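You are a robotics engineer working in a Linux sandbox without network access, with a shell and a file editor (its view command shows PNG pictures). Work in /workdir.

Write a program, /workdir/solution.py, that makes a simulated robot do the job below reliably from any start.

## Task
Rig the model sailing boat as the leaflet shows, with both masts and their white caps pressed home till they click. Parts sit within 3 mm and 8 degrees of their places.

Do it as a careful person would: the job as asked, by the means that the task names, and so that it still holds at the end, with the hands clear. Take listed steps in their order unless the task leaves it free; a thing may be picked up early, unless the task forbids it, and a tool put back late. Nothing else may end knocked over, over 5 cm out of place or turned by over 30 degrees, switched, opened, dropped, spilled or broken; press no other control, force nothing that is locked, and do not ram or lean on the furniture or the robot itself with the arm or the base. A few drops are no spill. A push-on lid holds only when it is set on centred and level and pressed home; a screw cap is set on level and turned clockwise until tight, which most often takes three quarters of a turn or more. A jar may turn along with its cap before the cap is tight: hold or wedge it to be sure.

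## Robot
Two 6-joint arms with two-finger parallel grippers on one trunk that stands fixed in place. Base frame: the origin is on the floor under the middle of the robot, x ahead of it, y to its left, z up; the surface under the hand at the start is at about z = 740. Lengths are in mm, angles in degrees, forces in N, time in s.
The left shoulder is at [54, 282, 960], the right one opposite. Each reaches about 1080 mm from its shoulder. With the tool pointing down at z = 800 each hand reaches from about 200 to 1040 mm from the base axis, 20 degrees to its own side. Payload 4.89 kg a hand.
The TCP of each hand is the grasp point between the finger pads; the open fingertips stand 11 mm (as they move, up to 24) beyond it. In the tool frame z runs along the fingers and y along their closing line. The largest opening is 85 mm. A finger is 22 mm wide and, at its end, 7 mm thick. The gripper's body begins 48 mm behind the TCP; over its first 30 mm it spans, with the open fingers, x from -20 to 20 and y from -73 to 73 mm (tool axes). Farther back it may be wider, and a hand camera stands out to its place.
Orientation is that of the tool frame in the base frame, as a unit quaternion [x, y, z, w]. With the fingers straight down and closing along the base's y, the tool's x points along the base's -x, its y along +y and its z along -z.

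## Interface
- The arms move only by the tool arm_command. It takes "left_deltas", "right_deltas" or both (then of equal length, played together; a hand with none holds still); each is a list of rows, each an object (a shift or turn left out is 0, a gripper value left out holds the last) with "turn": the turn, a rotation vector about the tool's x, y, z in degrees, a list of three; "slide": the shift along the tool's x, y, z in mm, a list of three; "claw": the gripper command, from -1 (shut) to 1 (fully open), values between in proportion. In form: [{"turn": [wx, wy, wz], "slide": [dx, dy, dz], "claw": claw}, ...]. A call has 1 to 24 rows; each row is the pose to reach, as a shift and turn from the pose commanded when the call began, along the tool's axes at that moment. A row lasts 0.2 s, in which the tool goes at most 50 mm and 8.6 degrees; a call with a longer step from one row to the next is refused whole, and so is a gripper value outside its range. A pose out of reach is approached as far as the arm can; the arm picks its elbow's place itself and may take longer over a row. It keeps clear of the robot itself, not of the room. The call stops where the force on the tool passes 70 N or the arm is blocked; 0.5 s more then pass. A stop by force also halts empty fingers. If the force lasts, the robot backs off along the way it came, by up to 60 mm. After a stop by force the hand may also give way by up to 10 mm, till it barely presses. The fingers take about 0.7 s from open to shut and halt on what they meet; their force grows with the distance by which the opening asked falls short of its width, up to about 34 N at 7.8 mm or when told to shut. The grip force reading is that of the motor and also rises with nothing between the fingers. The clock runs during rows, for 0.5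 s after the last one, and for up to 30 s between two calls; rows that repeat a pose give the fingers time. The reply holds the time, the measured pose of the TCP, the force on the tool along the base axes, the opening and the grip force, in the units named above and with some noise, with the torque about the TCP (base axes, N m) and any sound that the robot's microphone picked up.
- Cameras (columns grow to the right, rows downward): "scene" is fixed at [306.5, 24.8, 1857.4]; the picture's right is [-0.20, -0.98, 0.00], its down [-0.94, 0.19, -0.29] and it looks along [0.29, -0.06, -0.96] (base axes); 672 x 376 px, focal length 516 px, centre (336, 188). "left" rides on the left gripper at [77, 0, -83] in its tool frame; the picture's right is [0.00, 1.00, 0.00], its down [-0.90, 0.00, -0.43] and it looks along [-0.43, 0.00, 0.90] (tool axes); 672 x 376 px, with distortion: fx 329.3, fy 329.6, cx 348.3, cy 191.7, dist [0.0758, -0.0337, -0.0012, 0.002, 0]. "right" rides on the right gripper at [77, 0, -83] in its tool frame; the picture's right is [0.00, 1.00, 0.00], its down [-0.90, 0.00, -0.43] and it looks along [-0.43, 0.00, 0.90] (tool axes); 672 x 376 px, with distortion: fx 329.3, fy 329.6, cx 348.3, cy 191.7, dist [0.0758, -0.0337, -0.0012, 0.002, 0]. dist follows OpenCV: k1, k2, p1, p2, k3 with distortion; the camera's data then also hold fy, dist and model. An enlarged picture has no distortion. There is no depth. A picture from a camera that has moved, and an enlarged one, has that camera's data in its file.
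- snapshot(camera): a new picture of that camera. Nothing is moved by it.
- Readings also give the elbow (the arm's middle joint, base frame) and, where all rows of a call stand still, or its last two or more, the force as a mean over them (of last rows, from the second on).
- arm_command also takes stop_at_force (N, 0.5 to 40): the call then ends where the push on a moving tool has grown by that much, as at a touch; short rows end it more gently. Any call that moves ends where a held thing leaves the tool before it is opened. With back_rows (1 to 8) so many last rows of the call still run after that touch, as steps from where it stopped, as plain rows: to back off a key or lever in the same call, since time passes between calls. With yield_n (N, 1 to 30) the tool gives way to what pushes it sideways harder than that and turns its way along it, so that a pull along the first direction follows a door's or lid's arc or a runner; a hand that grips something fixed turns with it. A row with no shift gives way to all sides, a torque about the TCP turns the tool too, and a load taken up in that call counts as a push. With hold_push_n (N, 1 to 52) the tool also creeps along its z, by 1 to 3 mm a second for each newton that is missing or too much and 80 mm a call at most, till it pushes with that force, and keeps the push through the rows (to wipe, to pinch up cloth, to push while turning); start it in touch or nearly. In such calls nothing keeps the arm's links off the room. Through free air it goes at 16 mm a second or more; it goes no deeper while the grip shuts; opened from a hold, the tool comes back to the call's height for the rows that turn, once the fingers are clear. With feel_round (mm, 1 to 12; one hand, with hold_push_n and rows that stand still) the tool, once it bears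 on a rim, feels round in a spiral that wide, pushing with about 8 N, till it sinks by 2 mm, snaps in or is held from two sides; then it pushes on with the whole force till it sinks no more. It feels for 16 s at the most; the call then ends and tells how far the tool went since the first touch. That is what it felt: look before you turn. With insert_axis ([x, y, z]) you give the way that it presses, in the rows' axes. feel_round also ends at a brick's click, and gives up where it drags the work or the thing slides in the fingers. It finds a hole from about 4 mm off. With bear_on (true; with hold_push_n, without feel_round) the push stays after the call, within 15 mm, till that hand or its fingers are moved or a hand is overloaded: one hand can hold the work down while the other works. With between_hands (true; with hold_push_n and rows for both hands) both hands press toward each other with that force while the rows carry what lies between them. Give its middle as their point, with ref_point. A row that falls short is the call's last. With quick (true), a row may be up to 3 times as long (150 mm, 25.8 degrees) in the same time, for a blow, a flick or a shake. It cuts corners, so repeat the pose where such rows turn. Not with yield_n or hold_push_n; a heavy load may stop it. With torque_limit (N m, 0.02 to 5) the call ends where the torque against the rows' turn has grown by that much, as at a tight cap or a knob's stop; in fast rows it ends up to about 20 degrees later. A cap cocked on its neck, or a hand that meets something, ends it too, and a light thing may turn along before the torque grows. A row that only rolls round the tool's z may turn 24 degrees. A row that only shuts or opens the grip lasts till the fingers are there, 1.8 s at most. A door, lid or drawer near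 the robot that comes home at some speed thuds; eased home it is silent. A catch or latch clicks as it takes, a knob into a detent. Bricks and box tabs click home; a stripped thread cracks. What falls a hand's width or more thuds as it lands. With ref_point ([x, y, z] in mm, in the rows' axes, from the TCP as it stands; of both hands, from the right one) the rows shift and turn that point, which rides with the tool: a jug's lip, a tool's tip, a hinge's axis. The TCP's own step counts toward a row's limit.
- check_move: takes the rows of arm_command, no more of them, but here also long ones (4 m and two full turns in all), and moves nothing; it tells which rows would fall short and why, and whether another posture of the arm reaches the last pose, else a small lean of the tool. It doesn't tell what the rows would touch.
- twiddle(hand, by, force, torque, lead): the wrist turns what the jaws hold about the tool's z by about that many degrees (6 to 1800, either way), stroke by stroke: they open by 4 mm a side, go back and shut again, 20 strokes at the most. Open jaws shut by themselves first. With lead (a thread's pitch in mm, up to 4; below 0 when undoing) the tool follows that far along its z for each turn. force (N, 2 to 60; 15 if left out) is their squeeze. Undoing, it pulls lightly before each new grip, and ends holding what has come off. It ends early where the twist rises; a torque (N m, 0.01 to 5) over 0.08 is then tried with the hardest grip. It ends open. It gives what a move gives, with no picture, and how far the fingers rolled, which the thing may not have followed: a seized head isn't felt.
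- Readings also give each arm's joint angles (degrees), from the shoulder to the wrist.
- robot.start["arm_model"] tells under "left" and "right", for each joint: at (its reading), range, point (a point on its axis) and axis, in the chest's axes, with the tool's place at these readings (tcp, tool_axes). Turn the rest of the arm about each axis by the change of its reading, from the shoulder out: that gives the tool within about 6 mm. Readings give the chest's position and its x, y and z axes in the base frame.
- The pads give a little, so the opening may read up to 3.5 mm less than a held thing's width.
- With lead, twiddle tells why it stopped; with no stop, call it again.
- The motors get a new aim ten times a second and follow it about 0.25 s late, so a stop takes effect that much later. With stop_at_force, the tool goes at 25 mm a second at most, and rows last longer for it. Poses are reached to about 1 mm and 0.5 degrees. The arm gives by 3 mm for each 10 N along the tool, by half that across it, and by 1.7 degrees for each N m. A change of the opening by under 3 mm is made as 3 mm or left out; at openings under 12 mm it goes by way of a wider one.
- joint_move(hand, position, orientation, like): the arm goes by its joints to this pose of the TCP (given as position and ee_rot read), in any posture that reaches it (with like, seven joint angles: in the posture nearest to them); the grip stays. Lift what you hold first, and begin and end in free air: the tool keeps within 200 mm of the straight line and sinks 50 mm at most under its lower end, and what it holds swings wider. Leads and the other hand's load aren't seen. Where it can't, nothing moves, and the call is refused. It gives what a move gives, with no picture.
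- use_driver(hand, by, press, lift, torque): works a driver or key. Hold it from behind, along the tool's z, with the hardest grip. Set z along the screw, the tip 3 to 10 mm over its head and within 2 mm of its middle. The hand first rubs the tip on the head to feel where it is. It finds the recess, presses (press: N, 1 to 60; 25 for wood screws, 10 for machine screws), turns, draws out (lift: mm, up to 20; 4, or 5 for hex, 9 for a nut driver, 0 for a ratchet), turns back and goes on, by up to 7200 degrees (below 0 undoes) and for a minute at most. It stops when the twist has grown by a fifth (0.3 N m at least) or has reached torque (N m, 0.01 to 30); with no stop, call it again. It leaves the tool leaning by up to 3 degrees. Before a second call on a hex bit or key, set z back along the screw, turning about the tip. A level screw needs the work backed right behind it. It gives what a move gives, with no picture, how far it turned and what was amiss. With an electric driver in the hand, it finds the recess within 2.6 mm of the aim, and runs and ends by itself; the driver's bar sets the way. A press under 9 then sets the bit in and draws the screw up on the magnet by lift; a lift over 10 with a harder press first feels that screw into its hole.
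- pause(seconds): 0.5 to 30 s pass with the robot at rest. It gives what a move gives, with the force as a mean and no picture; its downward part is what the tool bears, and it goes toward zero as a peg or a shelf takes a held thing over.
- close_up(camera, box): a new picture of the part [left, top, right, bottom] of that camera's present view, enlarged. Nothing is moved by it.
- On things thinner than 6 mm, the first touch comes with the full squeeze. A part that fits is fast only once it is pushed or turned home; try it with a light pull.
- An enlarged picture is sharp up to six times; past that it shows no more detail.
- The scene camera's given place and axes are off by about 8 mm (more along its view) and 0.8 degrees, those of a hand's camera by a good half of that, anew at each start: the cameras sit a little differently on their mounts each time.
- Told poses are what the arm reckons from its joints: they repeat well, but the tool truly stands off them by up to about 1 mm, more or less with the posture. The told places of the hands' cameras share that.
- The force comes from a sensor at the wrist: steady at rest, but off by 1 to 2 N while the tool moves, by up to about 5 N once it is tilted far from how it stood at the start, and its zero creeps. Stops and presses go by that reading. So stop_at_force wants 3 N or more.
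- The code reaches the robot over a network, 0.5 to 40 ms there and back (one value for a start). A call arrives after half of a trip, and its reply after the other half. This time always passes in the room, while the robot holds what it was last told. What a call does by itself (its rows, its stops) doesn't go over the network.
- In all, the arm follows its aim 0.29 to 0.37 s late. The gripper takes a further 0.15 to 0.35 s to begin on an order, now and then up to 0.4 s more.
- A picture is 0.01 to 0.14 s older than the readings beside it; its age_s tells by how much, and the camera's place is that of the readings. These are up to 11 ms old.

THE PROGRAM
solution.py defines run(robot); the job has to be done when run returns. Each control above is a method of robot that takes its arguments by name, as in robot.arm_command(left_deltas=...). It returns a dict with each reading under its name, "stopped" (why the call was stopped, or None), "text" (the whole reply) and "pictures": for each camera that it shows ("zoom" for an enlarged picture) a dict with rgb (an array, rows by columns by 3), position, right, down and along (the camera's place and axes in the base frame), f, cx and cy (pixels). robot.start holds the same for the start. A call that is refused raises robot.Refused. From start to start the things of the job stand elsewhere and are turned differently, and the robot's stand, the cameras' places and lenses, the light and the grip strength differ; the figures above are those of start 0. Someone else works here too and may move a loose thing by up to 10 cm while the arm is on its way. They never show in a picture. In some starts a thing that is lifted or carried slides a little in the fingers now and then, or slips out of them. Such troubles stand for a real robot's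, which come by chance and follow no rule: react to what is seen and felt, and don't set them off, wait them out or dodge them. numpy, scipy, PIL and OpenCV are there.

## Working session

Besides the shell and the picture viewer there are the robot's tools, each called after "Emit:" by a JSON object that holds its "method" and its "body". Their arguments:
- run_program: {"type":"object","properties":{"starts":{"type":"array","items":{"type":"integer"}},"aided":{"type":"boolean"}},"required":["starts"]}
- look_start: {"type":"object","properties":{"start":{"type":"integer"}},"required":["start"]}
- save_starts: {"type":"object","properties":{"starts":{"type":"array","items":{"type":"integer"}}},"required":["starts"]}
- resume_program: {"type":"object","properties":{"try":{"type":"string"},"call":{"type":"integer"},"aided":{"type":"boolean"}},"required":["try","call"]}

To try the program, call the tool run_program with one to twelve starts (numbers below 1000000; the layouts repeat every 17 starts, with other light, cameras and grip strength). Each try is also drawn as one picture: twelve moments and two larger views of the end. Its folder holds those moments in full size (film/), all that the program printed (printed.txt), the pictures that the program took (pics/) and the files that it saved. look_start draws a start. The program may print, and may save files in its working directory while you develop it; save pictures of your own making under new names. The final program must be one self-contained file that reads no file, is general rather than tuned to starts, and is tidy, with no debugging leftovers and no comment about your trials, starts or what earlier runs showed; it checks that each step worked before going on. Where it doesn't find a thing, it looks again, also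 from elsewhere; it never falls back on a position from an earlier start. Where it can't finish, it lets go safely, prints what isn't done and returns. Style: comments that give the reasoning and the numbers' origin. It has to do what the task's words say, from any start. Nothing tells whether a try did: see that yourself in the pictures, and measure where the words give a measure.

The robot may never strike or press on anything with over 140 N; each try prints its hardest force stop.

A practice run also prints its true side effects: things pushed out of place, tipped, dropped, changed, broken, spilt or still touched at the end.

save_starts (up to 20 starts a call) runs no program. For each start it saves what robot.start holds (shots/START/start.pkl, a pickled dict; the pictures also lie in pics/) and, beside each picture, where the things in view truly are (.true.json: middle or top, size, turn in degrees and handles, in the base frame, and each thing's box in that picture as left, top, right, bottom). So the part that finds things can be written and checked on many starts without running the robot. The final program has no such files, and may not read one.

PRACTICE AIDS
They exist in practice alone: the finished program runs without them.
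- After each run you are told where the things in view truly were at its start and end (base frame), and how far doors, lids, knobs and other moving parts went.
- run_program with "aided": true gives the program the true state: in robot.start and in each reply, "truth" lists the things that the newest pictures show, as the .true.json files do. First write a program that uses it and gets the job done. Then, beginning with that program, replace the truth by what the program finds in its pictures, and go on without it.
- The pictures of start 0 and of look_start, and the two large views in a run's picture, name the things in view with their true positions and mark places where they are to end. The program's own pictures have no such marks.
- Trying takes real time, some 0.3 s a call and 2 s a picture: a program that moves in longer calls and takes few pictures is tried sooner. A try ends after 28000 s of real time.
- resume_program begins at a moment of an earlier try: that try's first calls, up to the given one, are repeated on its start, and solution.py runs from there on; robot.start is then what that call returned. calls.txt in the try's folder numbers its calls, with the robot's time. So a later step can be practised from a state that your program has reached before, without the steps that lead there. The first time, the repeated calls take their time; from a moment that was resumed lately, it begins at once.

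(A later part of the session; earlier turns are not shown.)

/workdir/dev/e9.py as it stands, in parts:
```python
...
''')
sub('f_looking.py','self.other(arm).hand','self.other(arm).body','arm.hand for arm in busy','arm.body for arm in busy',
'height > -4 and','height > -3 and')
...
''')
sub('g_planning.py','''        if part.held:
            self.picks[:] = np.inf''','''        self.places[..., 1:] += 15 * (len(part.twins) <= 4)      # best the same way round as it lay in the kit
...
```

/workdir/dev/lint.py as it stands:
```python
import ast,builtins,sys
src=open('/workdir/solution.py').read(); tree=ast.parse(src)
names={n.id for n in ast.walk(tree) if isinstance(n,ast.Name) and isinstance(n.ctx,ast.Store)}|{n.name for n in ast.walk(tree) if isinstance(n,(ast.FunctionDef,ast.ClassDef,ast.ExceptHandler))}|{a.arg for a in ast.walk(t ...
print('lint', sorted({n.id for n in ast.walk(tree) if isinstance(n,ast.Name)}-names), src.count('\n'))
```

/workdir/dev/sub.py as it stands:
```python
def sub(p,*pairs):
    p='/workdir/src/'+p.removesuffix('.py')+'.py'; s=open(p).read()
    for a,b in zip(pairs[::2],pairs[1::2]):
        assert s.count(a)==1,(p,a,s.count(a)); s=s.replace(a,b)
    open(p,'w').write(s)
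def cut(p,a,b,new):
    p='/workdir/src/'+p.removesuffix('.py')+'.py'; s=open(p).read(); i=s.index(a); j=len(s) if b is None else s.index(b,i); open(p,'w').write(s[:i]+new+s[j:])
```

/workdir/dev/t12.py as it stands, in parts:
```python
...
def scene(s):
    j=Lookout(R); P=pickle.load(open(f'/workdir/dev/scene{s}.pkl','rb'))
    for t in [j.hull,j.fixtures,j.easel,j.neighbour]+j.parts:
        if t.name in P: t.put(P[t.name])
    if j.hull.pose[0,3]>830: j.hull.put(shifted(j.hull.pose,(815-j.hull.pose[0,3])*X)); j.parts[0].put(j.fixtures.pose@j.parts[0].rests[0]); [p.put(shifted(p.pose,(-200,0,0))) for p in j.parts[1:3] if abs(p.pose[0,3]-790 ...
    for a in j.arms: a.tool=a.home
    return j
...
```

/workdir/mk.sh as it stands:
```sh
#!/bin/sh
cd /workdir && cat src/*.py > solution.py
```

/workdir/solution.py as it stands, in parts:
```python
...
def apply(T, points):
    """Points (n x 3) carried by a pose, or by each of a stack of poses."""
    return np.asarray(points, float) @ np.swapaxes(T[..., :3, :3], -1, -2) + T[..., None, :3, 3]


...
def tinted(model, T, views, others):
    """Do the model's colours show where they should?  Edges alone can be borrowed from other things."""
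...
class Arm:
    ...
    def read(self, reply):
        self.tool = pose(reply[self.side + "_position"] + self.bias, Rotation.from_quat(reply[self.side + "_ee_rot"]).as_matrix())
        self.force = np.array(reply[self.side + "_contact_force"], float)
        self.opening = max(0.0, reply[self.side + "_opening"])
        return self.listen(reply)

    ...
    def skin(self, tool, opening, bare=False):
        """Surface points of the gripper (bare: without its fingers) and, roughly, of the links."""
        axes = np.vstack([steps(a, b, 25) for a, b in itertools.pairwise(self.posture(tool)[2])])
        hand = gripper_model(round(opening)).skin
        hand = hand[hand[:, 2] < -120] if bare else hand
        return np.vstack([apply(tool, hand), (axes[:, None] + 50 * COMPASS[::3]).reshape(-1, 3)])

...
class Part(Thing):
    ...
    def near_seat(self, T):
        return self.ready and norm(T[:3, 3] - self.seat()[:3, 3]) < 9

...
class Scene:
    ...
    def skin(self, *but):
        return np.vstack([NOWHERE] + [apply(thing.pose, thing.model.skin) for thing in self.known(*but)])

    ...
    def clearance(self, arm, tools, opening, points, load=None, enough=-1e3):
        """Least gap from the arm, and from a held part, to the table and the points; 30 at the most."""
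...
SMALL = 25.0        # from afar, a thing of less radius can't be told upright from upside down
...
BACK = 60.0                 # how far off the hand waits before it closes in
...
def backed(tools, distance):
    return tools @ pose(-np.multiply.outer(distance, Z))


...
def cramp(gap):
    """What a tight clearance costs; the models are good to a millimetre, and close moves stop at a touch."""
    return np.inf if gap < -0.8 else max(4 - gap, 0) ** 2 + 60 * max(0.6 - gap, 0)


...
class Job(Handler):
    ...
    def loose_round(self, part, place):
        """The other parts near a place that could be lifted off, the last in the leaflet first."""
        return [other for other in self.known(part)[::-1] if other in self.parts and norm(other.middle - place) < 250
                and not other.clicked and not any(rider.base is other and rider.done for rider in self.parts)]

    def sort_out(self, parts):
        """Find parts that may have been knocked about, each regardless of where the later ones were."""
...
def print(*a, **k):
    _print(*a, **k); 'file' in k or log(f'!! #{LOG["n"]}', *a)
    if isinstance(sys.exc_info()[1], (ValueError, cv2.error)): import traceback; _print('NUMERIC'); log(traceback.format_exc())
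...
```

```bash
cd /workdir && ./mk.sh && python3 - <<'EOF'
import ast,collections
src=open('solution.py').read(); tree=ast.parse(src)
used=collections.Counter([n.id for n in ast.walk(tree) if isinstance(n,ast.Name) and isinstance(n.ctx,ast.Load)]+[n.attr for n in ast.walk(tree) if isinstance(n,ast.Attribute) and isinstance(n.ctx,ast.Load)])
defs=[n.name for n in ast.walk(tree) if isinstance(n,(ast.FunctionDef,ast.ClassDef))]
print('unused defs',[d for d in defs if not used[d] and not d.startswith('__')])
glob=[t.id for n in tree.body if isinstance(n,ast.Assign) for x in n.targets for t in ast.walk(x) if isinstance(t,ast.Name)]
print('unused globals',[g for g in glob if not used[g]])
attrs={n.attr for n in ast.walk(tree) if isinstance(n,ast.Attribute) and isinstance(n.ctx,ast.Store)}
print('unused attrs',[a for a in attrs if not used[a]])
for f in ast.walk(tree):
    if isinstance(f,ast.FunctionDef):
        loads={n.id for n in ast.walk(f) if isinstance(n,ast.Name) and isinstance(n.ctx,ast.Load)}
        st={n.id for n in ast.walk(f) if isinstance(n,ast.Name) and isinstance(n.ctx,ast.Store)}|{a.arg for a in f.args.args}
        u=st-loads-{'_','self'}
        if u: print(f.name,u)
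print([ (i+1,len(l)) for i,l in enumerate(src.split('\n')) if len(l)>140])
EOF
grep -n "open(\|pickle\|truth\|time\.\|import os" solution.py; cp solution.py dev/final_a.py
```

```text
unused defs ['run']
unused globals []
unused attrs []
[(1517, 141), (1941, 146), (2400, 144)]
```

```bash
cd /workdir && awk 'length>140' src/*.py
```

```text
        fits = [fit for fit in fits if fit and (model.radius < SMALL or thing.near_seat(fit.pose) or tinted(model, fit.pose, views, solids))]
            return sum(cramp(self.scene.clearance(arm, backed(tool, (0, BACK)), 40, np.vstack([self.points, other.skin(at, 40, bare=True)])) - 26)
        self.sort_out([other for other in self.loose_round(part, part.middle) if skin.query(apply(other.pose, other.model.skin))[0].min() < 40])
```

```bash
cd /workdir/dev && cat > e.py <<'EOF'
from sub import *
sub('f_looking', '''        fits = [fit for fit in fits if fit and (model.radius < SMALL or thing.near_seat(fit.pose) or tinted(model, fit.pose, views, solids))]
''', '''        fits = [fit for fit in filter(None, fits)
                if model.radius < SMALL or thing.near_seat(fit.pose) or tinted(model, fit.pose, views, solids)]
''')
sub('g_planning', '''            return sum(cramp(self.scene.clearance(arm, backed(tool, (0, BACK)), 40, np.vstack([self.points, other.skin(at, 40, bare=True)])) - 26)
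                       for (arm, tool), (other, at) in (ends, ends[::-1]))
''', '''            gaps = [self.scene.clearance(arm, backed(tool, (0, BACK)), 40, np.vstack([self.points, other.skin(at, 40, bare=True)]))
                    for (arm, tool), (other, at) in (ends, ends[::-1])]
            return sum(cramp(gap - 26) for gap in gaps)
''')
sub('i_job', '''        self.sort_out([other for other in self.loose_round(part, part.middle) if skin.query(apply(other.pose, other.model.skin))[0].min() < 40])
''', '''        self.sort_out([other for other in self.loose_round(part, part.middle)
                       if skin.query(apply(other.pose, other.model.skin))[0].min() < 40])
''')
EOF
python3 e.py; cd ..; ./mk.sh; python3 dev/lint.py; cp solution.py dev/final_a.py; md5sum solution.py
```

```text
lint [] 2572
fc6668f974f4e78b876def285862390b  solution.py
```

Emit:
{"method": "run_program", "body": {"starts": [100,101,102,103,104,105,106,107,108,109,110,111]}}

```text
start 100: the program ran to its end; ended at 1158 s after 627 calls; force stops 0; side effects: none; picture: runs/043_start100/film.png
truly, at the start (base frame, mm): model boat hull middle [531.0, 72.0, 790.0], turned -89.0 degrees; hiking pole middle [716.0, 450.0, 763.0], turned -90.0 degrees; hiking pole middle [716.0, 418.0, 763.0], turned -90.0 degrees; hiking pole middle [716.0, 386.0, 763.0], turned -90.0 degrees; hiking pole middle [716.0, 354.0, 763.0], turned -90.0 degrees; hiking pole middle [716.0, 322.0, 763.0], turned -90.0 degrees; hiking pole middle [716.0, 290.0, 763.0], turned -90.0 degrees; thwart middle [770.0, 174.0, 761.0], turned -93.0 degrees; thwart middle [763.0, 131.0, 761.0], turned -91.0 degrees; thwart middle [765.0, 89.0, 761.0], turned -90.0 degrees; water keg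 middle [645.0, -47.0, 758.0], turned -136.0 degrees; water keg middle [837.0, -298.0, 758.0], turned -109.0 degrees; name board middle [765.0, -115.0, 764.0], turned -90.0 degrees; steering oar middle [520.0, -334.0, 782.0], turned -90.0 degrees; mainsail middle [733.0, -323.0, 851.0], turned -90.0 degrees; foresail middle [606.0, -345.0, 837.0], turned -90.0 degrees
truly, at the end (base frame, mm): model boat hull middle [531.0, 72.0, 790.0], turned -89.0 degrees; hiking pole middle [561.0, 203.0, 830.0], turned -89.0 degrees; hiking pole middle [559.0, 172.0, 830.0], turned -89.0 degrees; hiking pole middle [558.0, 140.0, 830.0], turned -88.0 degrees; hiking pole middle [559.0, 107.0, 830.0], turned -89.0 degrees; hiking pole middle [559.0, 76.0, 830.0], turned -89.0 degrees; hiking pole middle [561.0, 44.0, 830.0], turned -89.0 degrees; thwart middle [540.0, -77.0, 828.0], turned -89.0 degrees; thwart middle [537.0, 8.0, 828.0], turned -89.0 degrees; thwart middle [530.0, 279.0, 828.0], turned -89.0 degrees; water keg middle [532.0, 238.0, 821.0], turned -175.0 degrees; water keg middle [538.0, -35.0, 821.0], turned 125.0 degrees; name board middle [469.0, 72.0, 776.0], turned -89.0 degrees; steering oar middle [529.0, 330.0, 832.0], turned -89.0 degrees; mainsail middle [502.0, 67.0, 905.0], turned -89.0 degrees; foresail middle [516.0, -40.0, 890.0], turned -88.0 degrees
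advance: the right arm was stopped on its way
advance: the left arm was stopped on its way
The boat is rigged.

start 101: the program ran to its end; ended at 10159 s after 6757 calls; force stops 0; side effects: none; picture: runs/043_start101/film.png
truly, at the start (base frame, mm): model boat hull middle [608.0, 27.0, 790.0], turned -90.0 degrees; hiking pole middle [766.0, 450.0, 763.0], turned -90.0 degrees; hiking pole middle [766.0, 418.0, 763.0], turned -90.0 degrees; hiking pole middle [766.0, 386.0, 763.0], turned -90.0 degrees; hiking pole middle [766.0, 354.0, 763.0], turned -90.0 degrees; hiking pole middle [766.0, 322.0, 763.0], turned -90.0 degrees; hiking pole middle [766.0, 290.0, 763.0], turned -90.0 degrees; thwart middle [817.0, 194.0, 761.0], turned -79.0 degrees; thwart middle [815.0, 145.0, 761.0], turned -90.0 degrees; thwart middle [818.0, 84.0, 761.0], turned -89.0 degrees; water keg middle [718.0, -75.0, 758.0], turned -141.0 degrees; water keg middle [726.0, 160.0, 758.0], turned -129.0 degrees; name board middle [815.0, -115.0, 764.0], turned -90.0 degrees; steering oar middle [570.0, -334.0, 782.0], turned -90.0 degrees; mainsail middle [887.0, -305.0, 748.0], turned -33.0 degrees; foresail middle [656.0, -345.0, 837.0], turned -90.0 degrees
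truly, at the end (base frame, mm): model boat hull middle [608.0, 27.0, 790.0], turned -90.0 degrees; hiking pole middle [642.0, 157.0, 830.0], turned -91.0 degrees; hiking pole middle [639.0, 125.0, 830.0], turned -90.0 degrees; hiking pole middle [638.0, 93.0, 830.0], turned -91.0 degrees; hiking pole middle [637.0, 62.0, 830.0], turned -90.0 degrees; hiking pole middle [636.0, 29.0, 830.0], turned -91.0 degrees; hiking pole middle [638.0, -2.0, 830.0], turned -90.0 degrees; thwart middle [613.0, -122.0, 828.0], turned -91.0 degrees; thwart middle [613.0, -38.0, 828.0], turned -90.0 degrees; thwart middle [613.0, 233.0, 828.0], turned -90.0 degrees; water keg middle [612.0, -80.0, 821.0], turned -180.0 degrees; water keg middle [614.0, 193.0, 821.0], turned -155.0 degrees; name board middle [547.0, 28.0, 776.0], turned -90.0 degrees; steering oar middle [614.0, 285.0, 832.0], turned -90.0 degrees; mainsail middle [578.0, 22.0, 905.0], turned -91.0 degrees; foresail middle [591.0, -84.0, 890.0], turned -91.0 degrees
advance: the foresail's cap was not found
advance: the foresail's cap was not found
advance: the foresail's cap was not found
advance: the foresail's cap was not found
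advance: the foresail's cap was not found
advance: the foresail's cap was not found
advance: the foresail's cap was not found
advance: the foresail's cap was not found
advance: the foresail's cap was not found
advance: the foresail's cap was not found
advance: the foresail's cap was not found
advance: the foresail's cap was not found
advance: the foresail's cap was not found
advance: the foresail's cap was not found
advance: the foresail's cap was not found
advance: the foresail's cap was not found
Not done: foresail's cap

start 102: the program ran to its end; ended at 1155 s after 613 calls; force stops 0; side effects: none; picture: runs/043_start102/film.png
truly, at the start (base frame, mm): model boat hull middle [575.0, -16.0, 790.0], turned -90.0 degrees; hiking pole middle [716.0, 400.0, 763.0], turned -90.0 degrees; hiking pole middle [716.0, 368.0, 763.0], turned -90.0 degrees; hiking pole middle [716.0, 336.0, 763.0], turned -90.0 degrees; hiking pole middle [716.0, 304.0, 763.0], turned -90.0 degrees; hiking pole middle [716.0, 272.0, 763.0], turned -90.0 degrees; hiking pole middle [716.0, 240.0, 763.0], turned -90.0 degrees; thwart middle [763.0, 146.0, 761.0], turned -85.0 degrees; thwart middle [765.0, 95.0, 761.0], turned -90.0 degrees; thwart middle [762.0, 47.0, 761.0], turned -91.0 degrees; water keg middle [693.0, -142.0, 751.0], turned 88.0 degrees; water keg middle [726.0, -213.0, 766.0], turned 154.0 degrees; name board middle [765.0, -165.0, 764.0], turned -90.0 degrees; steering oar middle [520.0, -384.0, 782.0], turned -90.0 degrees; mainsail middle [777.0, -371.0, 750.0], turned 179.0 degrees; foresail middle [606.0, -395.0, 837.0], turned -90.0 degrees
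truly, at the end (base frame, mm): model boat hull middle [575.0, -16.0, 790.0], turned -90.0 degrees; hiking pole middle [609.0, 115.0, 830.0], turned -90.0 degrees; hiking pole middle [606.0, 82.0, 830.0], turned -90.0 degrees; hiking pole middle [605.0, 51.0, 830.0], turned -90.0 degrees; hiking pole middle [604.0, 19.0, 830.0], turned -90.0 degrees; hiking pole middle [603.0, -13.0, 830.0], turned -90.0 degrees; hiking pole middle [606.0, -45.0, 830.0], turned -90.0 degrees; thwart middle [580.0, -165.0, 828.0], turned -90.0 degrees; thwart middle [580.0, -80.0, 828.0], turned -90.0 degrees; thwart middle [581.0, 191.0, 828.0], turned -90.0 degrees; water keg middle [580.0, -123.0, 821.0], turned -141.0 degrees; water keg middle [580.0, 151.0, 821.0], turned -37.0 degrees; name board middle [513.0, -15.0, 776.0], turned -90.0 degrees; steering oar middle [581.0, 242.0, 832.0], turned -90.0 degrees; mainsail middle [545.0, -21.0, 905.0], turned -90.0 degrees; foresail middle [558.0, -127.0, 890.0], turned -90.0 degrees
advance: the foresail's cap is not where it was
The boat is rigged.

start 103: the program ran to its end; ended at 1442 s after 701 calls; force stops 0; side effects: none; picture: runs/043_start103/film.png
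truly, at the start (base frame, mm): model boat hull middle [908.0, -16.0, 790.0], turned 94.0 degrees; hiking pole middle [751.0, -453.0, 763.0], turned 88.0 degrees; hiking pole middle [733.0, -418.0, 763.0], turned 90.0 degrees; hiking pole middle [733.0, -386.0, 763.0], turned 90.0 degrees; hiking pole middle [733.0, -354.0, 763.0], turned 90.0 degrees; hiking pole middle [733.0, -322.0, 763.0], turned 90.0 degrees; hiking pole middle [733.0, -290.0, 763.0], turned 90.0 degrees; thwart middle [687.0, -200.0, 761.0], turned 89.0 degrees; thwart middle [685.0, -145.0, 761.0], turned 90.0 degrees; thwart middle [685.0, -89.0, 761.0], turned 90.0 degrees; water keg middle [780.0, -146.0, 758.0], turned 173.0 degrees; water keg middle [763.0, 247.0, 758.0], turned -26.0 degrees; name board middle [685.0, 115.0, 764.0], turned 90.0 degrees; steering oar middle [930.0, 334.0, 782.0], turned 90.0 degrees; mainsail middle [595.0, 287.0, 746.0], turned -38.0 degrees; foresail middle [732.0, 414.0, 776.0], turned -171.0 degrees
truly, at the end (base frame, mm): model boat hull middle [827.0, 50.0, 790.0], turned 98.0 degrees; hiking pole middle [812.0, -84.0, 830.0], turned 97.0 degrees; hiking pole middle [809.0, -52.0, 830.0], turned 98.0 degrees; hiking pole middle [807.0, -20.0, 830.0], turned 98.0 degrees; hiking pole middle [803.0, 12.0, 830.0], turned 97.0 degrees; hiking pole middle [799.0, 43.0, 830.0], turned 98.0 degrees; hiking pole middle [793.0, 75.0, 830.0], turned 97.0 degrees; thwart middle [803.0, 196.0, 828.0], turned 98.0 degrees; thwart middle [814.0, 112.0, 828.0], turned 98.0 degrees; thwart middle [850.0, -156.0, 828.0], turned 98.0 degrees; water keg middle [808.0, 155.0, 821.0], turned 50.0 degrees; water keg middle [844.0, -116.0, 821.0], turned -108.0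 degrees; name board middle [890.0, 58.0, 776.0], turned 98.0 degrees; steering oar middle [856.0, -207.0, 832.0], turned 98.0 degrees; mainsail middle [856.0, 58.0, 905.0], turned 98.0 degrees; foresail middle [830.0, 162.0, 890.0], turned 98.0 degrees
advance: no clear way for the left arm
The boat is rigged.

start 104: the program ran to its end; ended at 1040 s after 560 calls; force stops 0; side effects: none; picture: runs/043_start104/film.png
truly, at the start (base frame, mm): model boat hull middle [627.0, 67.0, 790.0], turned -88.0 degrees; hiking pole middle [791.0, 506.0, 763.0], turned -87.0 degrees; hiking pole middle [766.0, 468.0, 763.0], turned -90.0 degrees; hiking pole middle [766.0, 436.0, 763.0], turned -90.0 degrees; hiking pole middle [766.0, 404.0, 763.0], turned -90.0 degrees; hiking pole middle [766.0, 372.0, 763.0], turned -90.0 degrees; hiking pole middle [766.0, 340.0, 763.0], turned -90.0 degrees; thwart middle [808.0, 242.0, 761.0], turned -90.0 degrees; thwart middle [815.0, 195.0, 761.0], turned -90.0 degrees; thwart middle [815.0, 139.0, 761.0], turned -90.0 degrees; water keg middle [777.0, -26.0, 766.0], turned 104.0 degrees; water keg middle [761.0, -74.0, 758.0], turned 173.0 degrees; name board middle [815.0, -65.0, 764.0], turned -90.0 degrees; steering oar middle [570.0, -284.0, 782.0], turned -90.0 degrees; mainsail middle [867.0, -256.0, 750.0], turned 173.0 degrees; foresail middle [656.0, -295.0, 837.0], turned -90.0 degrees
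truly, at the end (base frame, mm): model boat hull middle [627.0, 67.0, 790.0], turned -88.0 degrees; hiking pole middle [657.0, 199.0, 830.0], turned -89.0 degrees; hiking pole middle [655.0, 167.0, 830.0], turned -89.0 degrees; hiking pole middle [654.0, 135.0, 830.0], turned -88.0 degrees; hiking pole middle [654.0, 103.0, 830.0], turned -89.0 degrees; hiking pole middle [655.0, 71.0, 830.0], turned -89.0 degrees; hiking pole middle [658.0, 40.0, 830.0], turned -88.0 degrees; thwart middle [636.0, -82.0, 828.0], turned -88.0 degrees; thwart middle [633.0, 4.0, 828.0], turned -88.0 degrees; thwart middle [626.0, 274.0, 828.0], turned -88.0 degrees; water keg middle [635.0, -40.0, 821.0], turned 151.0 degrees; water keg middle [627.0, 234.0, 821.0], turned 161.0 degrees; name board middle [565.0, 66.0, 776.0], turned -88.0 degrees; steering oar middle [624.0, 325.0, 832.0], turned -88.0 degrees; mainsail middle [598.0, 63.0, 905.0], turned -89.0 degrees; foresail middle [613.0, -44.0, 890.0], turned -89.0 degrees
The boat is rigged.

start 105: the program ran to its end; ended at 1445 s after 704 calls; force stops 0; side effects: none; picture: runs/043_start105/film.png
truly, at the start (base frame, mm): model boat hull middle [916.0, -91.0, 790.0], turned -79.0 degrees; hiking pole middle [685.0, -508.0, 763.0], turned 93.0 degrees; hiking pole middle [684.0, -468.0, 763.0], turned 90.0 degrees; hiking pole middle [684.0, -436.0, 763.0], turned 90.0 degrees; hiking pole middle [684.0, -404.0, 763.0], turned 90.0 degrees; hiking pole middle [684.0, -372.0, 763.0], turned 90.0 degrees; hiking pole middle [684.0, -340.0, 763.0], turned 90.0 degrees; thwart middle [637.0, -239.0, 761.0], turned 88.0 degrees; thwart middle [635.0, -195.0, 761.0], turned 90.0 degrees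; thwart middle [633.0, -133.0, 761.0], turned 89.0 degrees; water keg middle [769.0, 146.0, 758.0], turned 6.0 degrees; water keg middle [733.0, -294.0, 758.0], turned -23.0 degrees; name board middle [635.0, 65.0, 764.0], turned 90.0 degrees; steering oar middle [880.0, 284.0, 782.0], turned 90.0 degrees; mainsail middle [667.0, 273.0, 851.0], turned 90.0 degrees; foresail middle [794.0, 295.0, 837.0], turned 90.0 degrees
truly, at the end (base frame, mm): model boat hull middle [847.0, -131.0, 790.0], turned -83.0 degrees; hiking pole middle [866.0, 4.0, 830.0], turned -84.0 degrees; hiking pole middle [866.0, -29.0, 830.0], turned -83.0 degrees; hiking pole middle [868.0, -61.0, 830.0], turned -84.0 degrees; hiking pole middle [872.0, -93.0, 830.0], turned -84.0 degrees; hiking pole middle [875.0, -124.0, 830.0], turned -83.0 degrees; hiking pole middle [880.0, -156.0, 830.0], turned -84.0 degrees; thwart middle [868.0, -278.0, 828.0], turned -83.0 degrees; thwart middle [860.0, -193.0, 828.0], turned 96.0 degrees; thwart middle [828.0, 75.0, 828.0], turned -83.0 degrees; water keg middle [833.0, 35.0, 821.0], turned 10.0 degrees; water keg middle [864.0, -236.0, 821.0], turned -5.0 degrees; name board middle [786.0, -136.0, 776.0], turned -83.0 degrees; steering oar middle [823.0, 126.0, 832.0], turned -83.0 degrees; mainsail middle [818.0, -138.0, 905.0], turned -84.0 degrees; foresail middle [842.0, -243.0, 890.0], turned -83.0 degrees
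advance: the fingers met something on their way to the mainsail's cap
advance: the left arm was stopped on its way
The boat is rigged.

start 106: the program ran to its end; ended at 1098 s after 563 calls; force stops 0; side effects: none; picture: runs/043_start106/film.png
truly, at the start (base frame, mm): model boat hull middle [527.0, 206.0, 790.0], turned -79.0 degrees; hiking pole middle [788.0, 507.0, 763.0], turned -87.0 degrees; hiking pole middle [766.0, 468.0, 763.0], turned -90.0 degrees; hiking pole middle [766.0, 436.0, 763.0], turned -90.0 degrees; hiking pole middle [766.0, 404.0, 763.0], turned -90.0 degrees; hiking pole middle [766.0, 372.0, 763.0], turned -90.0 degrees; hiking pole middle [766.0, 340.0, 763.0], turned -90.0 degrees; thwart middle [815.0, 251.0, 761.0], turned -90.0 degrees; thwart middle [815.0, 195.0, 761.0], turned -90.0 degrees; thwart middle [817.0, 152.0, 761.0], turned -91.0 degrees; water keg middle [897.0, 352.0, 758.0], turned 106.0 degrees; water keg middle [818.0, 89.0, 766.0], turned 180.0 degrees; name board middle [815.0, -65.0, 764.0], turned -90.0 degrees; steering oar middle [570.0, -284.0, 782.0], turned -90.0 degrees; mainsail middle [888.0, -252.0, 746.0], turned -62.0 degrees; foresail middle [481.0, -140.0, 746.0], turned 0.0 degrees
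truly, at the end (base frame, mm): model boat hull middle [527.0, 206.0, 790.0], turned -79.0 degrees; hiking pole middle [533.0, 341.0, 830.0], turned -79.0 degrees; hiking pole middle [537.0, 309.0, 830.0], turned -78.0 degrees; hiking pole middle [542.0, 278.0, 830.0], turned -78.0 degrees; hiking pole middle [548.0, 246.0, 830.0], turned -79.0 degrees; hiking pole middle [554.0, 214.0, 830.0], turned -78.0 degrees; hiking pole middle [562.0, 184.0, 830.0], turned -79.0 degrees; thwart middle [561.0, 61.0, 828.0], turned -78.0 degrees; thwart middle [545.0, 144.0, 828.0], turned -78.0 degrees; thwart middle [491.0, 410.0, 828.0], turned -79.0 degrees; water keg middle [498.0, 369.0, 821.0], turned 2.0 degrees; water keg middle [553.0, 102.0, 821.0], turned 9.0 degrees; name board middle [466.0, 195.0, 776.0], turned -79.0 degrees; steering oar middle [481.0, 460.0, 832.0], turned -79.0 degrees; mainsail middle [498.0, 196.0, 905.0], turned -79.0 degrees; foresail middle [532.0, 94.0, 890.0], turned -79.0 degrees
The boat is rigged.

start 107: the program ran to its end; ended at 1239 s after 640 calls; force stops 0; side effects: none; picture: runs/043_start107/film.png
truly, at the start (base frame, mm): model boat hull middle [610.0, 68.0, 790.0], turned -86.0 degrees; hiking pole middle [771.0, 504.0, 763.0], turned -89.0 degrees; hiking pole middle [766.0, 468.0, 763.0], turned -90.0 degrees; hiking pole middle [766.0, 436.0, 763.0], turned -90.0 degrees; hiking pole middle [766.0, 404.0, 763.0], turned -90.0 degrees; hiking pole middle [766.0, 372.0, 763.0], turned -90.0 degrees; hiking pole middle [766.0, 340.0, 763.0], turned -90.0 degrees; thwart middle [813.0, 248.0, 761.0], turned -85.0 degrees; thwart middle [814.0, 187.0, 761.0], turned -90.0 degrees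; thwart middle [813.0, 116.0, 759.0], turned -90.0 degrees; water keg middle [960.0, -175.0, 758.0], turned -39.0 degrees; water keg middle [868.0, 41.0, 758.0], turned -104.0 degrees; name board middle [815.0, -65.0, 764.0], turned -90.0 degrees; steering oar middle [570.0, -284.0, 782.0], turned -90.0 degrees; mainsail middle [783.0, -273.0, 851.0], turned -90.0 degrees; foresail middle [656.0, -295.0, 837.0], turned -90.0 degrees
truly, at the end (base frame, mm): model boat hull middle [507.0, 52.0, 790.0], turned -87.0 degrees; hiking pole middle [535.0, 184.0, 830.0], turned 92.0 degrees; hiking pole middle [532.0, 152.0, 830.0], turned -88.0 degrees; hiking pole middle [533.0, 120.0, 830.0], turned -87.0 degrees; hiking pole middle [533.0, 89.0, 830.0], turned -87.0 degrees; hiking pole middle [535.0, 57.0, 830.0], turned -87.0 degrees; hiking pole middle [538.0, 26.0, 830.0], turned -86.0 degrees; thwart middle [520.0, -96.0, 828.0], turned -87.0 degrees; thwart middle [516.0, -11.0, 828.0], turned -87.0 degrees; thwart middle [502.0, 259.0, 828.0], turned -87.0 degrees; water keg middle [505.0, 219.0, 821.0], turned -176.0 degrees; name board middle [445.0, 51.0, 776.0], turned -87.0 degrees; steering oar middle [500.0, 310.0, 832.0], turned -87.0 degrees; mainsail middle [478.0, 46.0, 905.0], turned -87.0 degrees; foresail middle [496.0, -59.0, 890.0], turned -87.0 degrees; masthead cap middle [516.0, -11.0, 1006.0], turned 166.0 degrees
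advance: the left arm was stopped on its way
The boat is rigged.

start 108: the program ran to its end; ended at 1402 s after 718 calls; force stops 0; side effects: none; picture: runs/043_start108/film.png
truly, at the start (base frame, mm): model boat hull middle [531.0, 17.0, 790.0], turned -90.0 degrees; hiking pole middle [716.0, 400.0, 763.0], turned -90.0 degrees; hiking pole middle [716.0, 368.0, 763.0], turned -90.0 degrees; hiking pole middle [716.0, 336.0, 763.0], turned -90.0 degrees; hiking pole middle [716.0, 304.0, 763.0], turned -90.0 degrees; hiking pole middle [716.0, 272.0, 763.0], turned -90.0 degrees; hiking pole middle [702.0, 235.0, 763.0], turned -87.0 degrees; thwart middle [765.0, 151.0, 761.0], turned -90.0 degrees; thwart middle [765.0, 95.0, 761.0], turned -90.0 degrees; thwart middle [766.0, 38.0, 761.0], turned -91.0 degrees; water keg middle [667.0, -8.0, 758.0], turned -11.0 degrees; water keg middle [669.0, -73.0, 758.0], turned 162.0 degrees; name board middle [765.0, -165.0, 764.0], turned -90.0 degrees; steering oar middle [520.0, -384.0, 782.0], turned -90.0 degrees; mainsail middle [733.0, -373.0, 851.0], turned -90.0 degrees; foresail middle [606.0, -395.0, 837.0], turned -90.0 degrees
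truly, at the end (base frame, mm): model boat hull middle [531.0, 17.0, 790.0], turned -90.0 degrees; hiking pole middle [566.0, 147.0, 830.0], turned -91.0 degrees; hiking pole middle [563.0, 115.0, 830.0], turned -90.0 degrees; hiking pole middle [561.0, 84.0, 830.0], turned -90.0 degrees; hiking pole middle [560.0, 52.0, 830.0], turned -90.0 degrees; hiking pole middle [561.0, 20.0, 830.0], turned -90.0 degrees; hiking pole middle [561.0, -12.0, 830.0], turned -91.0 degrees; thwart middle [535.0, -133.0, 828.0], turned -91.0 degrees; thwart middle [535.0, -48.0, 828.0], turned -90.0 degrees; thwart middle [538.0, 223.0, 828.0], turned -90.0 degrees; water keg middle [536.0, -90.0, 821.0], turned 147.0 degrees; water keg middle [537.0, 182.0, 821.0], turned 100.0 degrees; name board middle [470.0, 18.0, 776.0], turned -90.0 degrees; steering oar middle [538.0, 275.0, 832.0], turned -90.0 degrees; mainsail middle [501.0, 12.0, 905.0], turned -90.0 degrees; foresail middle [513.0, -94.0, 890.0], turned -91.0 degrees
advance: the left arm was stopped on its way
advance: the fingers missed the mainsail's cap
The boat is rigged.

start 109: the program ran to its end; ended at 1093 s after 561 calls; force stops 0; side effects: none; picture: runs/043_start109/film.png
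truly, at the start (base frame, mm): model boat hull middle [657.0, -71.0, 790.0], turned -93.0 degrees; hiking pole middle [836.0, 353.0, 763.0], turned -88.0 degrees; hiking pole middle [816.0, 318.0, 763.0], turned -90.0 degrees; hiking pole middle [816.0, 286.0, 763.0], turned -90.0 degrees; hiking pole middle [816.0, 254.0, 763.0], turned -90.0 degrees; hiking pole middle [816.0, 222.0, 763.0], turned -90.0 degrees; hiking pole middle [816.0, 190.0, 763.0], turned -90.0 degrees; thwart middle [865.0, 101.0, 761.0], turned -90.0 degrees; thwart middle [865.0, 45.0, 761.0], turned -90.0 degrees; thwart middle [865.0, -11.0, 761.0], turned -90.0 degrees; water keg middle [780.0, -26.0, 758.0], turned -51.0 degrees; water keg middle [879.0, -350.0, 758.0], turned -87.0 degrees; name board middle [865.0, -215.0, 764.0], turned -90.0 degrees; steering oar middle [620.0, -434.0, 782.0], turned -90.0 degrees; mainsail middle [871.0, -524.0, 776.0], turned 49.0 degrees; foresail middle [679.0, -437.0, 761.0], turned 10.0 degrees
truly, at the end (base frame, mm): model boat hull middle [657.0, -71.0, 790.0], turned -93.0 degrees; hiking pole middle [698.0, 57.0, 830.0], turned -94.0 degrees; hiking pole middle [694.0, 25.0, 830.0], turned -93.0 degrees; hiking pole middle [690.0, -6.0, 830.0], turned -93.0 degrees; hiking pole middle [688.0, -38.0, 830.0], turned -93.0 degrees; hiking pole middle [686.0, -70.0, 830.0], turned -93.0 degrees; hiking pole middle [686.0, -102.0, 830.0], turned -93.0 degrees; thwart middle [654.0, -221.0, 828.0], turned -93.0 degrees; thwart middle [658.0, -136.0, 828.0], turned -93.0 degrees; thwart middle [674.0, 135.0, 828.0], turned -93.0 degrees; water keg middle [672.0, 95.0, 821.0], turned 28.0 degrees; water keg middle [657.0, -178.0, 821.0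], turned 142.0 degrees; name board middle [596.0, -67.0, 776.0], turned -93.0 degrees; steering oar middle [677.0, 186.0, 832.0], turned -93.0 degrees; mainsail middle [627.0, -74.0, 905.0], turned -93.0 degrees; foresail middle [634.0, -181.0, 890.0], turned -94.0 degrees
The boat is rigged.

start 110: the program ran to its end; ended at 1213 s after 607 calls; force stops 0; side effects: none; picture: runs/043_start110/film.png
truly, at the start (base frame, mm): model boat hull middle [575.0, 84.0, 790.0], turned -90.0 degrees; hiking pole middle [716.0, 500.0, 763.0], turned -90.0 degrees; hiking pole middle [716.0, 468.0, 763.0], turned -90.0 degrees; hiking pole middle [716.0, 436.0, 763.0], turned -90.0 degrees; hiking pole middle [716.0, 404.0, 763.0], turned -90.0 degrees; hiking pole middle [716.0, 372.0, 763.0], turned -90.0 degrees; hiking pole middle [716.0, 340.0, 763.0], turned -90.0 degrees; thwart middle [765.0, 251.0, 761.0], turned -90.0 degrees; thwart middle [765.0, 195.0, 761.0], turned -90.0 degrees; thwart middle [765.0, 139.0, 761.0], turned -90.0 degrees; water keg middle [685.0, -52.0, 751.0], turned 91.0 degrees; water keg middle [678.0, -241.0, 758.0], turned 1.0 degrees; name board middle [765.0, -65.0, 764.0], turned -90.0 degrees; steering oar middle [520.0, -284.0, 782.0], turned -90.0 degrees; mainsail middle [851.0, -246.0, 749.0], turned 155.0 degrees; foresail middle [634.0, -463.0, 746.0], turned 134.0 degrees
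truly, at the end (base frame, mm): model boat hull middle [575.0, 84.0, 790.0], turned -90.0 degrees; hiking pole middle [609.0, 214.0, 830.0], turned -90.0 degrees; hiking pole middle [606.0, 182.0, 830.0], turned -91.0 degrees; hiking pole middle [605.0, 150.0, 830.0], turned -90.0 degrees; hiking pole middle [604.0, 118.0, 830.0], turned -90.0 degrees; hiking pole middle [605.0, 87.0, 830.0], turned -90.0 degrees; hiking pole middle [606.0, 54.0, 830.0], turned -90.0 degrees; thwart middle [580.0, -65.0, 828.0], turned -90.0 degrees; thwart middle [580.0, 19.0, 828.0], turned -90.0 degrees; thwart middle [581.0, 290.0, 828.0], turned -90.0 degrees; water keg middle [580.0, -24.0, 821.0], turned -161.0 degrees; water keg middle [580.0, 250.0, 821.0], turned 30.0 degrees; name board middle [514.0, 85.0, 776.0], turned -90.0 degrees; steering oar middle [581.0, 341.0, 832.0], turned -90.0 degrees; mainsail middle [545.0, 79.0, 905.0], turned -90.0 degrees; foresail middle [558.0, -27.0, 890.0], turned -91.0 degrees
The boat is rigged.

start 111: the program ran to its end; ended at 1241 s after 656 calls; force stops 0; side effects: none; picture: runs/043_start111/film.png
truly, at the start (base frame, mm): model boat hull middle [584.0, 36.0, 790.0], turned -85.0 degrees; hiking pole middle [770.0, 459.0, 763.0], turned -89.0 degrees; hiking pole middle [766.0, 418.0, 763.0], turned -90.0 degrees; hiking pole middle [766.0, 386.0, 763.0], turned -90.0 degrees; hiking pole middle [766.0, 354.0, 763.0], turned -90.0 degrees; hiking pole middle [766.0, 322.0, 763.0], turned -90.0 degrees; hiking pole middle [766.0, 290.0, 763.0], turned -90.0 degrees; thwart middle [815.0, 201.0, 761.0], turned -90.0 degrees; thwart middle [815.0, 152.0, 761.0], turned -87.0 degrees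; thwart middle [814.0, 85.0, 761.0], turned -87.0 degrees; water keg middle [738.0, -189.0, 758.0], turned 42.0 degrees; water keg middle [721.0, -39.0, 758.0], turned -155.0 degrees; name board middle [815.0, -115.0, 764.0], turned -90.0 degrees; steering oar middle [570.0, -334.0, 782.0], turned -90.0 degrees; mainsail middle [796.0, -321.0, 751.0], turned -140.0 degrees; foresail middle [656.0, -345.0, 837.0], turned -90.0 degrees
truly, at the end (base frame, mm): model boat hull middle [584.0, 36.0, 790.0], turned -85.0 degrees; hiking pole middle [607.0, 169.0, 830.0], turned -85.0 degrees; hiking pole middle [607.0, 137.0, 830.0], turned 95.0 degrees; hiking pole middle [608.0, 105.0, 830.0], turned -86.0 degrees; hiking pole middle [610.0, 73.0, 830.0], turned -85.0 degrees; hiking pole middle [613.0, 41.0, 830.0], turned -85.0 degrees; hiking pole middle [617.0, 10.0, 830.0], turned -85.0 degrees; thwart middle [601.0, -112.0, 828.0], turned -86.0 degrees; thwart middle [594.0, -27.0, 828.0], turned -85.0 degrees; thwart middle [572.0, 242.0, 828.0], turned -85.0 degrees; water keg middle [575.0, 202.0, 821.0], turned 119.0 degrees; water keg middle [597.0, -70.0, 821.0], turned -98.0 degrees; name board middle [522.0, 33.0, 776.0], turned -85.0 degrees; steering oar middle [568.0, 294.0, 832.0], turned -85.0 degrees; mainsail middle [555.0, 29.0, 905.0], turned -86.0 degrees; foresail middle [576.0, -76.0, 890.0], turned -87.0 degrees
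advance: the left arm was stopped on its way
advance: the left arm was stopped on its way
The boat is rigged.
```

```bash
cd /workdir; ls runs/043_start101 | head; ls runs/043_start101/pics | wc -l; grep -n -i "thud\|left the tool\|leaves\|slip" runs/043_start101/calls.txt | cut -c1-220 | head; head -c 600 runs/043_start101/calls.txt; ls -la --time-style=full-iso runs/043_start1*/film.png | awk '{print $7,$9}'
```

```text
calls.txt
film
film.png
pics
printed.txt
solution.py
7192
1 4.4 s arm_command
2 7.9 s arm_command
3 12.1 s arm_command
4 12.1 s close_up
5 12.1 s close_up
6 14.0 s arm_command
7 14.0 s close_up
8 14.0 s close_up
9 15.9 s arm_command
10 15.9 s close_up
11 15.9 s close_up
12 17.9 s arm_command
13 17.9 s close_up
14 17.9 s close_up
15 19.8 s arm_command
16 19.8 s close_up
17 19.8 s close_up
18 24.1 s arm_command
19 28.4 s arm_command
20 28.4 s close_up
21 28.4 s close_up
22 30.3 s arm_command
23 30.3 s close_up
24 30.3 s close_up
25 32.1 s arm_command
26 32.1 s close_up
27 32.1 s close_up
28 34.0 s arm_command
29 34.0 s close_up
30 34.0 s close_up
31 3500:00:00.000000000 runs/043_start100/film.png
00:00:00.000000000 runs/043_start101/film.png
00:00:00.000000000 runs/043_start102/film.png
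00:00:00.000000000 runs/043_start103/film.png
00:00:00.000000000 runs/043_start104/film.png
00:00:00.000000000 runs/043_start105/film.png
00:00:00.000000000 runs/043_start106/film.png
00:00:00.000000000 runs/043_start107/film.png
00:00:00.000000000 runs/043_start108/film.png
00:00:00.000000000 runs/043_start109/film.png
00:00:00.000000000 runs/043_start110/film.png
00:00:00.000000000 runs/043_start111/film.png
```

View /workdir/runs/043_start101/film.png

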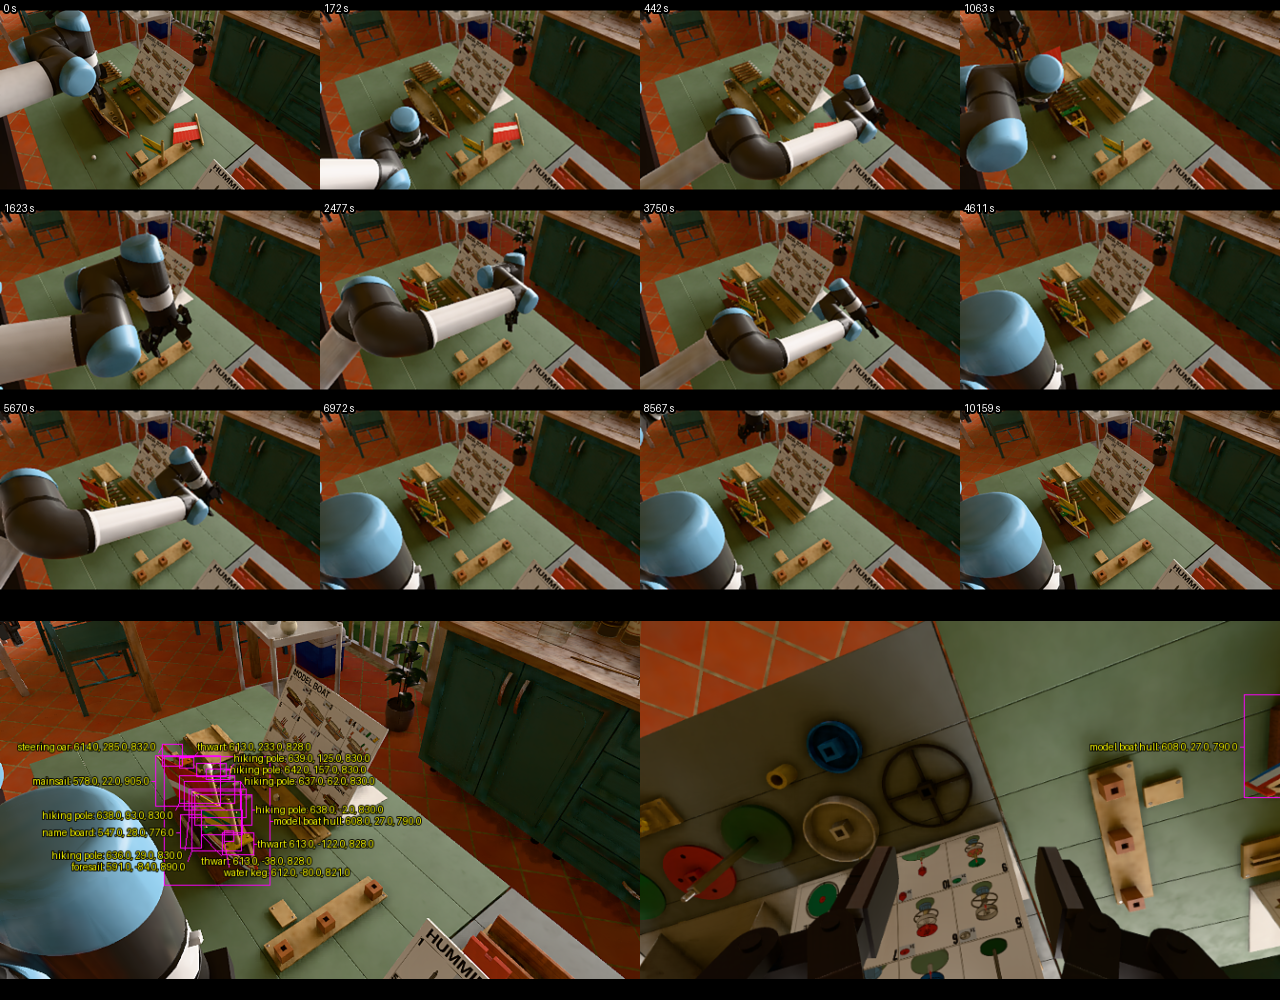

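```bash
cd /workdir && for d in runs/*_start84 runs/*_start67 runs/*_start50; do echo $d; grep "cand .*cap" $d/log.txt | cut -c1-130 | head -9; done; ls runs/043_start101/pics | head -8; cat runs/043_start101/pics/$(ls runs/043_start101/pics | grep "zoom.*json" | head -1) | head -c 600
```

```text
runs/037_start84
  cand mainsail's cap v0-19  []  0.1s
  cand mainsail's cap v0-19 any [0.86 0.73 0.72] [ 443.  -175.   740.1] yaw 50.8 tilt 0.0 1.6s
  cand foresail's cap v0-19  []  0.1s
  cand foresail's cap v0-19 any [0.65 0.65 0.64] [810.2  21.1 752.7] yaw -47.1 tilt 30.1 1.6s
  cand mainsail's cap v38-39  [0.87 0.87] [ 443.7 -176.   740.2] yaw 81.8 tilt 0.0 0.5s
  cand mainsail's cap v38-39 any [0.88 0.88 0.88] [ 443.7 -176.   740.2] yaw 126.1 tilt 0.0 1.7s
  cand foresail's cap v40-41  [0.88 0.88 0.88] [806.4  21.4 748.9] yaw -125.5 tilt 0.0 0.4s
  cand foresail's cap v40-41 any [0.88 0.88 0.88] [806.4  21.4 748.9] yaw 152.7 tilt 0.0 1.5s
  cand mainsail's cap v200-200  [0.86] [ 443.5 -176.   740. ] yaw 117.0 tilt 0.0 0.3s
runs/032_start67
  cand mainsail's cap v0-19  []  0.1s
  cand mainsail's cap v0-19 any [0.87 0.87 0.87] [ 443.7 -177.5  740. ] yaw -5.7 tilt 0.0 2.5s
  cand foresail's cap v0-19  []  0.1s
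  cand foresail's cap v0-19 any [0.52 0.62 0.52] [1069.3 -566.8  748.1] yaw 177.7 tilt 91.3 1.9s
  cand mainsail's cap v38-39  [0.87] [ 443.2 -177.4  740. ] yaw 18.5 tilt 0.0 0.7s
  cand mainsail's cap v38-39 any [0.87 0.86 0.87] [ 443.2 -177.4  740. ] yaw 17.1 tilt 0.0 2.5s
  cand foresail's cap v40-41  [0.16] [1068.5 -567.   750.6] yaw 152.7 tilt 108.6 0.5s
  cand foresail's cap v40-41 any [0.52 0.48 0.38] [1106.3 -558.3  754.7] yaw 122.0 tilt 130.2 1.6s
  cand foresail's cap v42-43  [0.06] [1106.2 -559.2  754.9] yaw 122.1 tilt 130.3 0.4s
runs/030_start50
  cand mainsail's cap v0-19  []  0.1s
  cand mainsail's cap v0-19 any [0.92 0.92 0.79] [ 444.5 -176.7  742.8] yaw -131.1 tilt 0.0 2.0s
  cand foresail's cap v0-19  []  0.1s
  cand foresail's cap v0-19 any [0.71 0.59 0.63] [889.4 -12.4 750.1] yaw -36.7 tilt 57.3 1.8s
  cand mainsail's cap v38-39  [0.86 0.85] [ 443.7 -176.6  740.2] yaw -83.0 tilt 0.0 0.7s
  cand mainsail's cap v38-39 any [0.9  0.86 0.86] [ 443.6 -176.5  740.8] yaw -50.1 tilt 0.0 2.2s
  cand foresail's cap v40-41  [0.37 0.34 0.34] [890.4 -12.2 750. ] yaw -30.0 tilt 45.5 0.4s
  cand foresail's cap v40-41 any [0.47 0.37 0.38] [884.2 -13.6 747.6] yaw -91.3 tilt 91.0 1.5s
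  cand foresail's cap v0-19 any [0.59 0.54 0.62] [888.9  11.9 749.2] yaw 48.6 tilt 61.9 1.7s
runs/032_start50
  cand mainsail's cap v0-19  []  0.1s
  cand mainsail's cap v0-19 any [0.92 0.92 0.92] [ 443.4 -176.6  740.1] yaw 3.9 tilt 0.0 2.2s
  cand foresail's cap v0-19  []  0.1s
  cand foresail's cap v0-19 any [0.76 0.74 0.54] [811.5  20.5 749.1] yaw -157.4 tilt 24.6 1.6s
  cand mainsail's cap v38-39  [0.89] [ 443.8 -176.3  740.2] yaw 24.6 tilt 0.0 0.5s
  cand mainsail's cap v38-39 any [0.89 0.89 0.89] [ 443.8 -176.3  740.2] yaw 70.8 tilt 0.0 2.4s
  cand foresail's cap v40-41  [0.85] [806.8  20.3 748.1] yaw -128.8 tilt 0.0 0.6s
  cand foresail's cap v40-41 any [0.85 0.85 0.85] [806.8  20.3 748.1] yaw 95.7 tilt 0.0 2.2s
  cand mainsail's cap v194-194  [0.87 0.87] [ 443.7 -176.4  740. ] yaw 138.6 tilt 0.0 0.3s
000_left.json
000_left.png
000_right.json
000_right.png
000_scene.json
000_scene.png
005_zoom.json
005_zoom.png
{"position": [598.5, 549.4, 1211.6], "right": [0.9922, -0.002, 0.1247], "down": [-0.024, -0.9842, 0.1751], "along": [0.1224, -0.1767, -0.9766], "f": 634.3, "cx": 652.3, "cy": 305.8, "age_s": 0.028}
```

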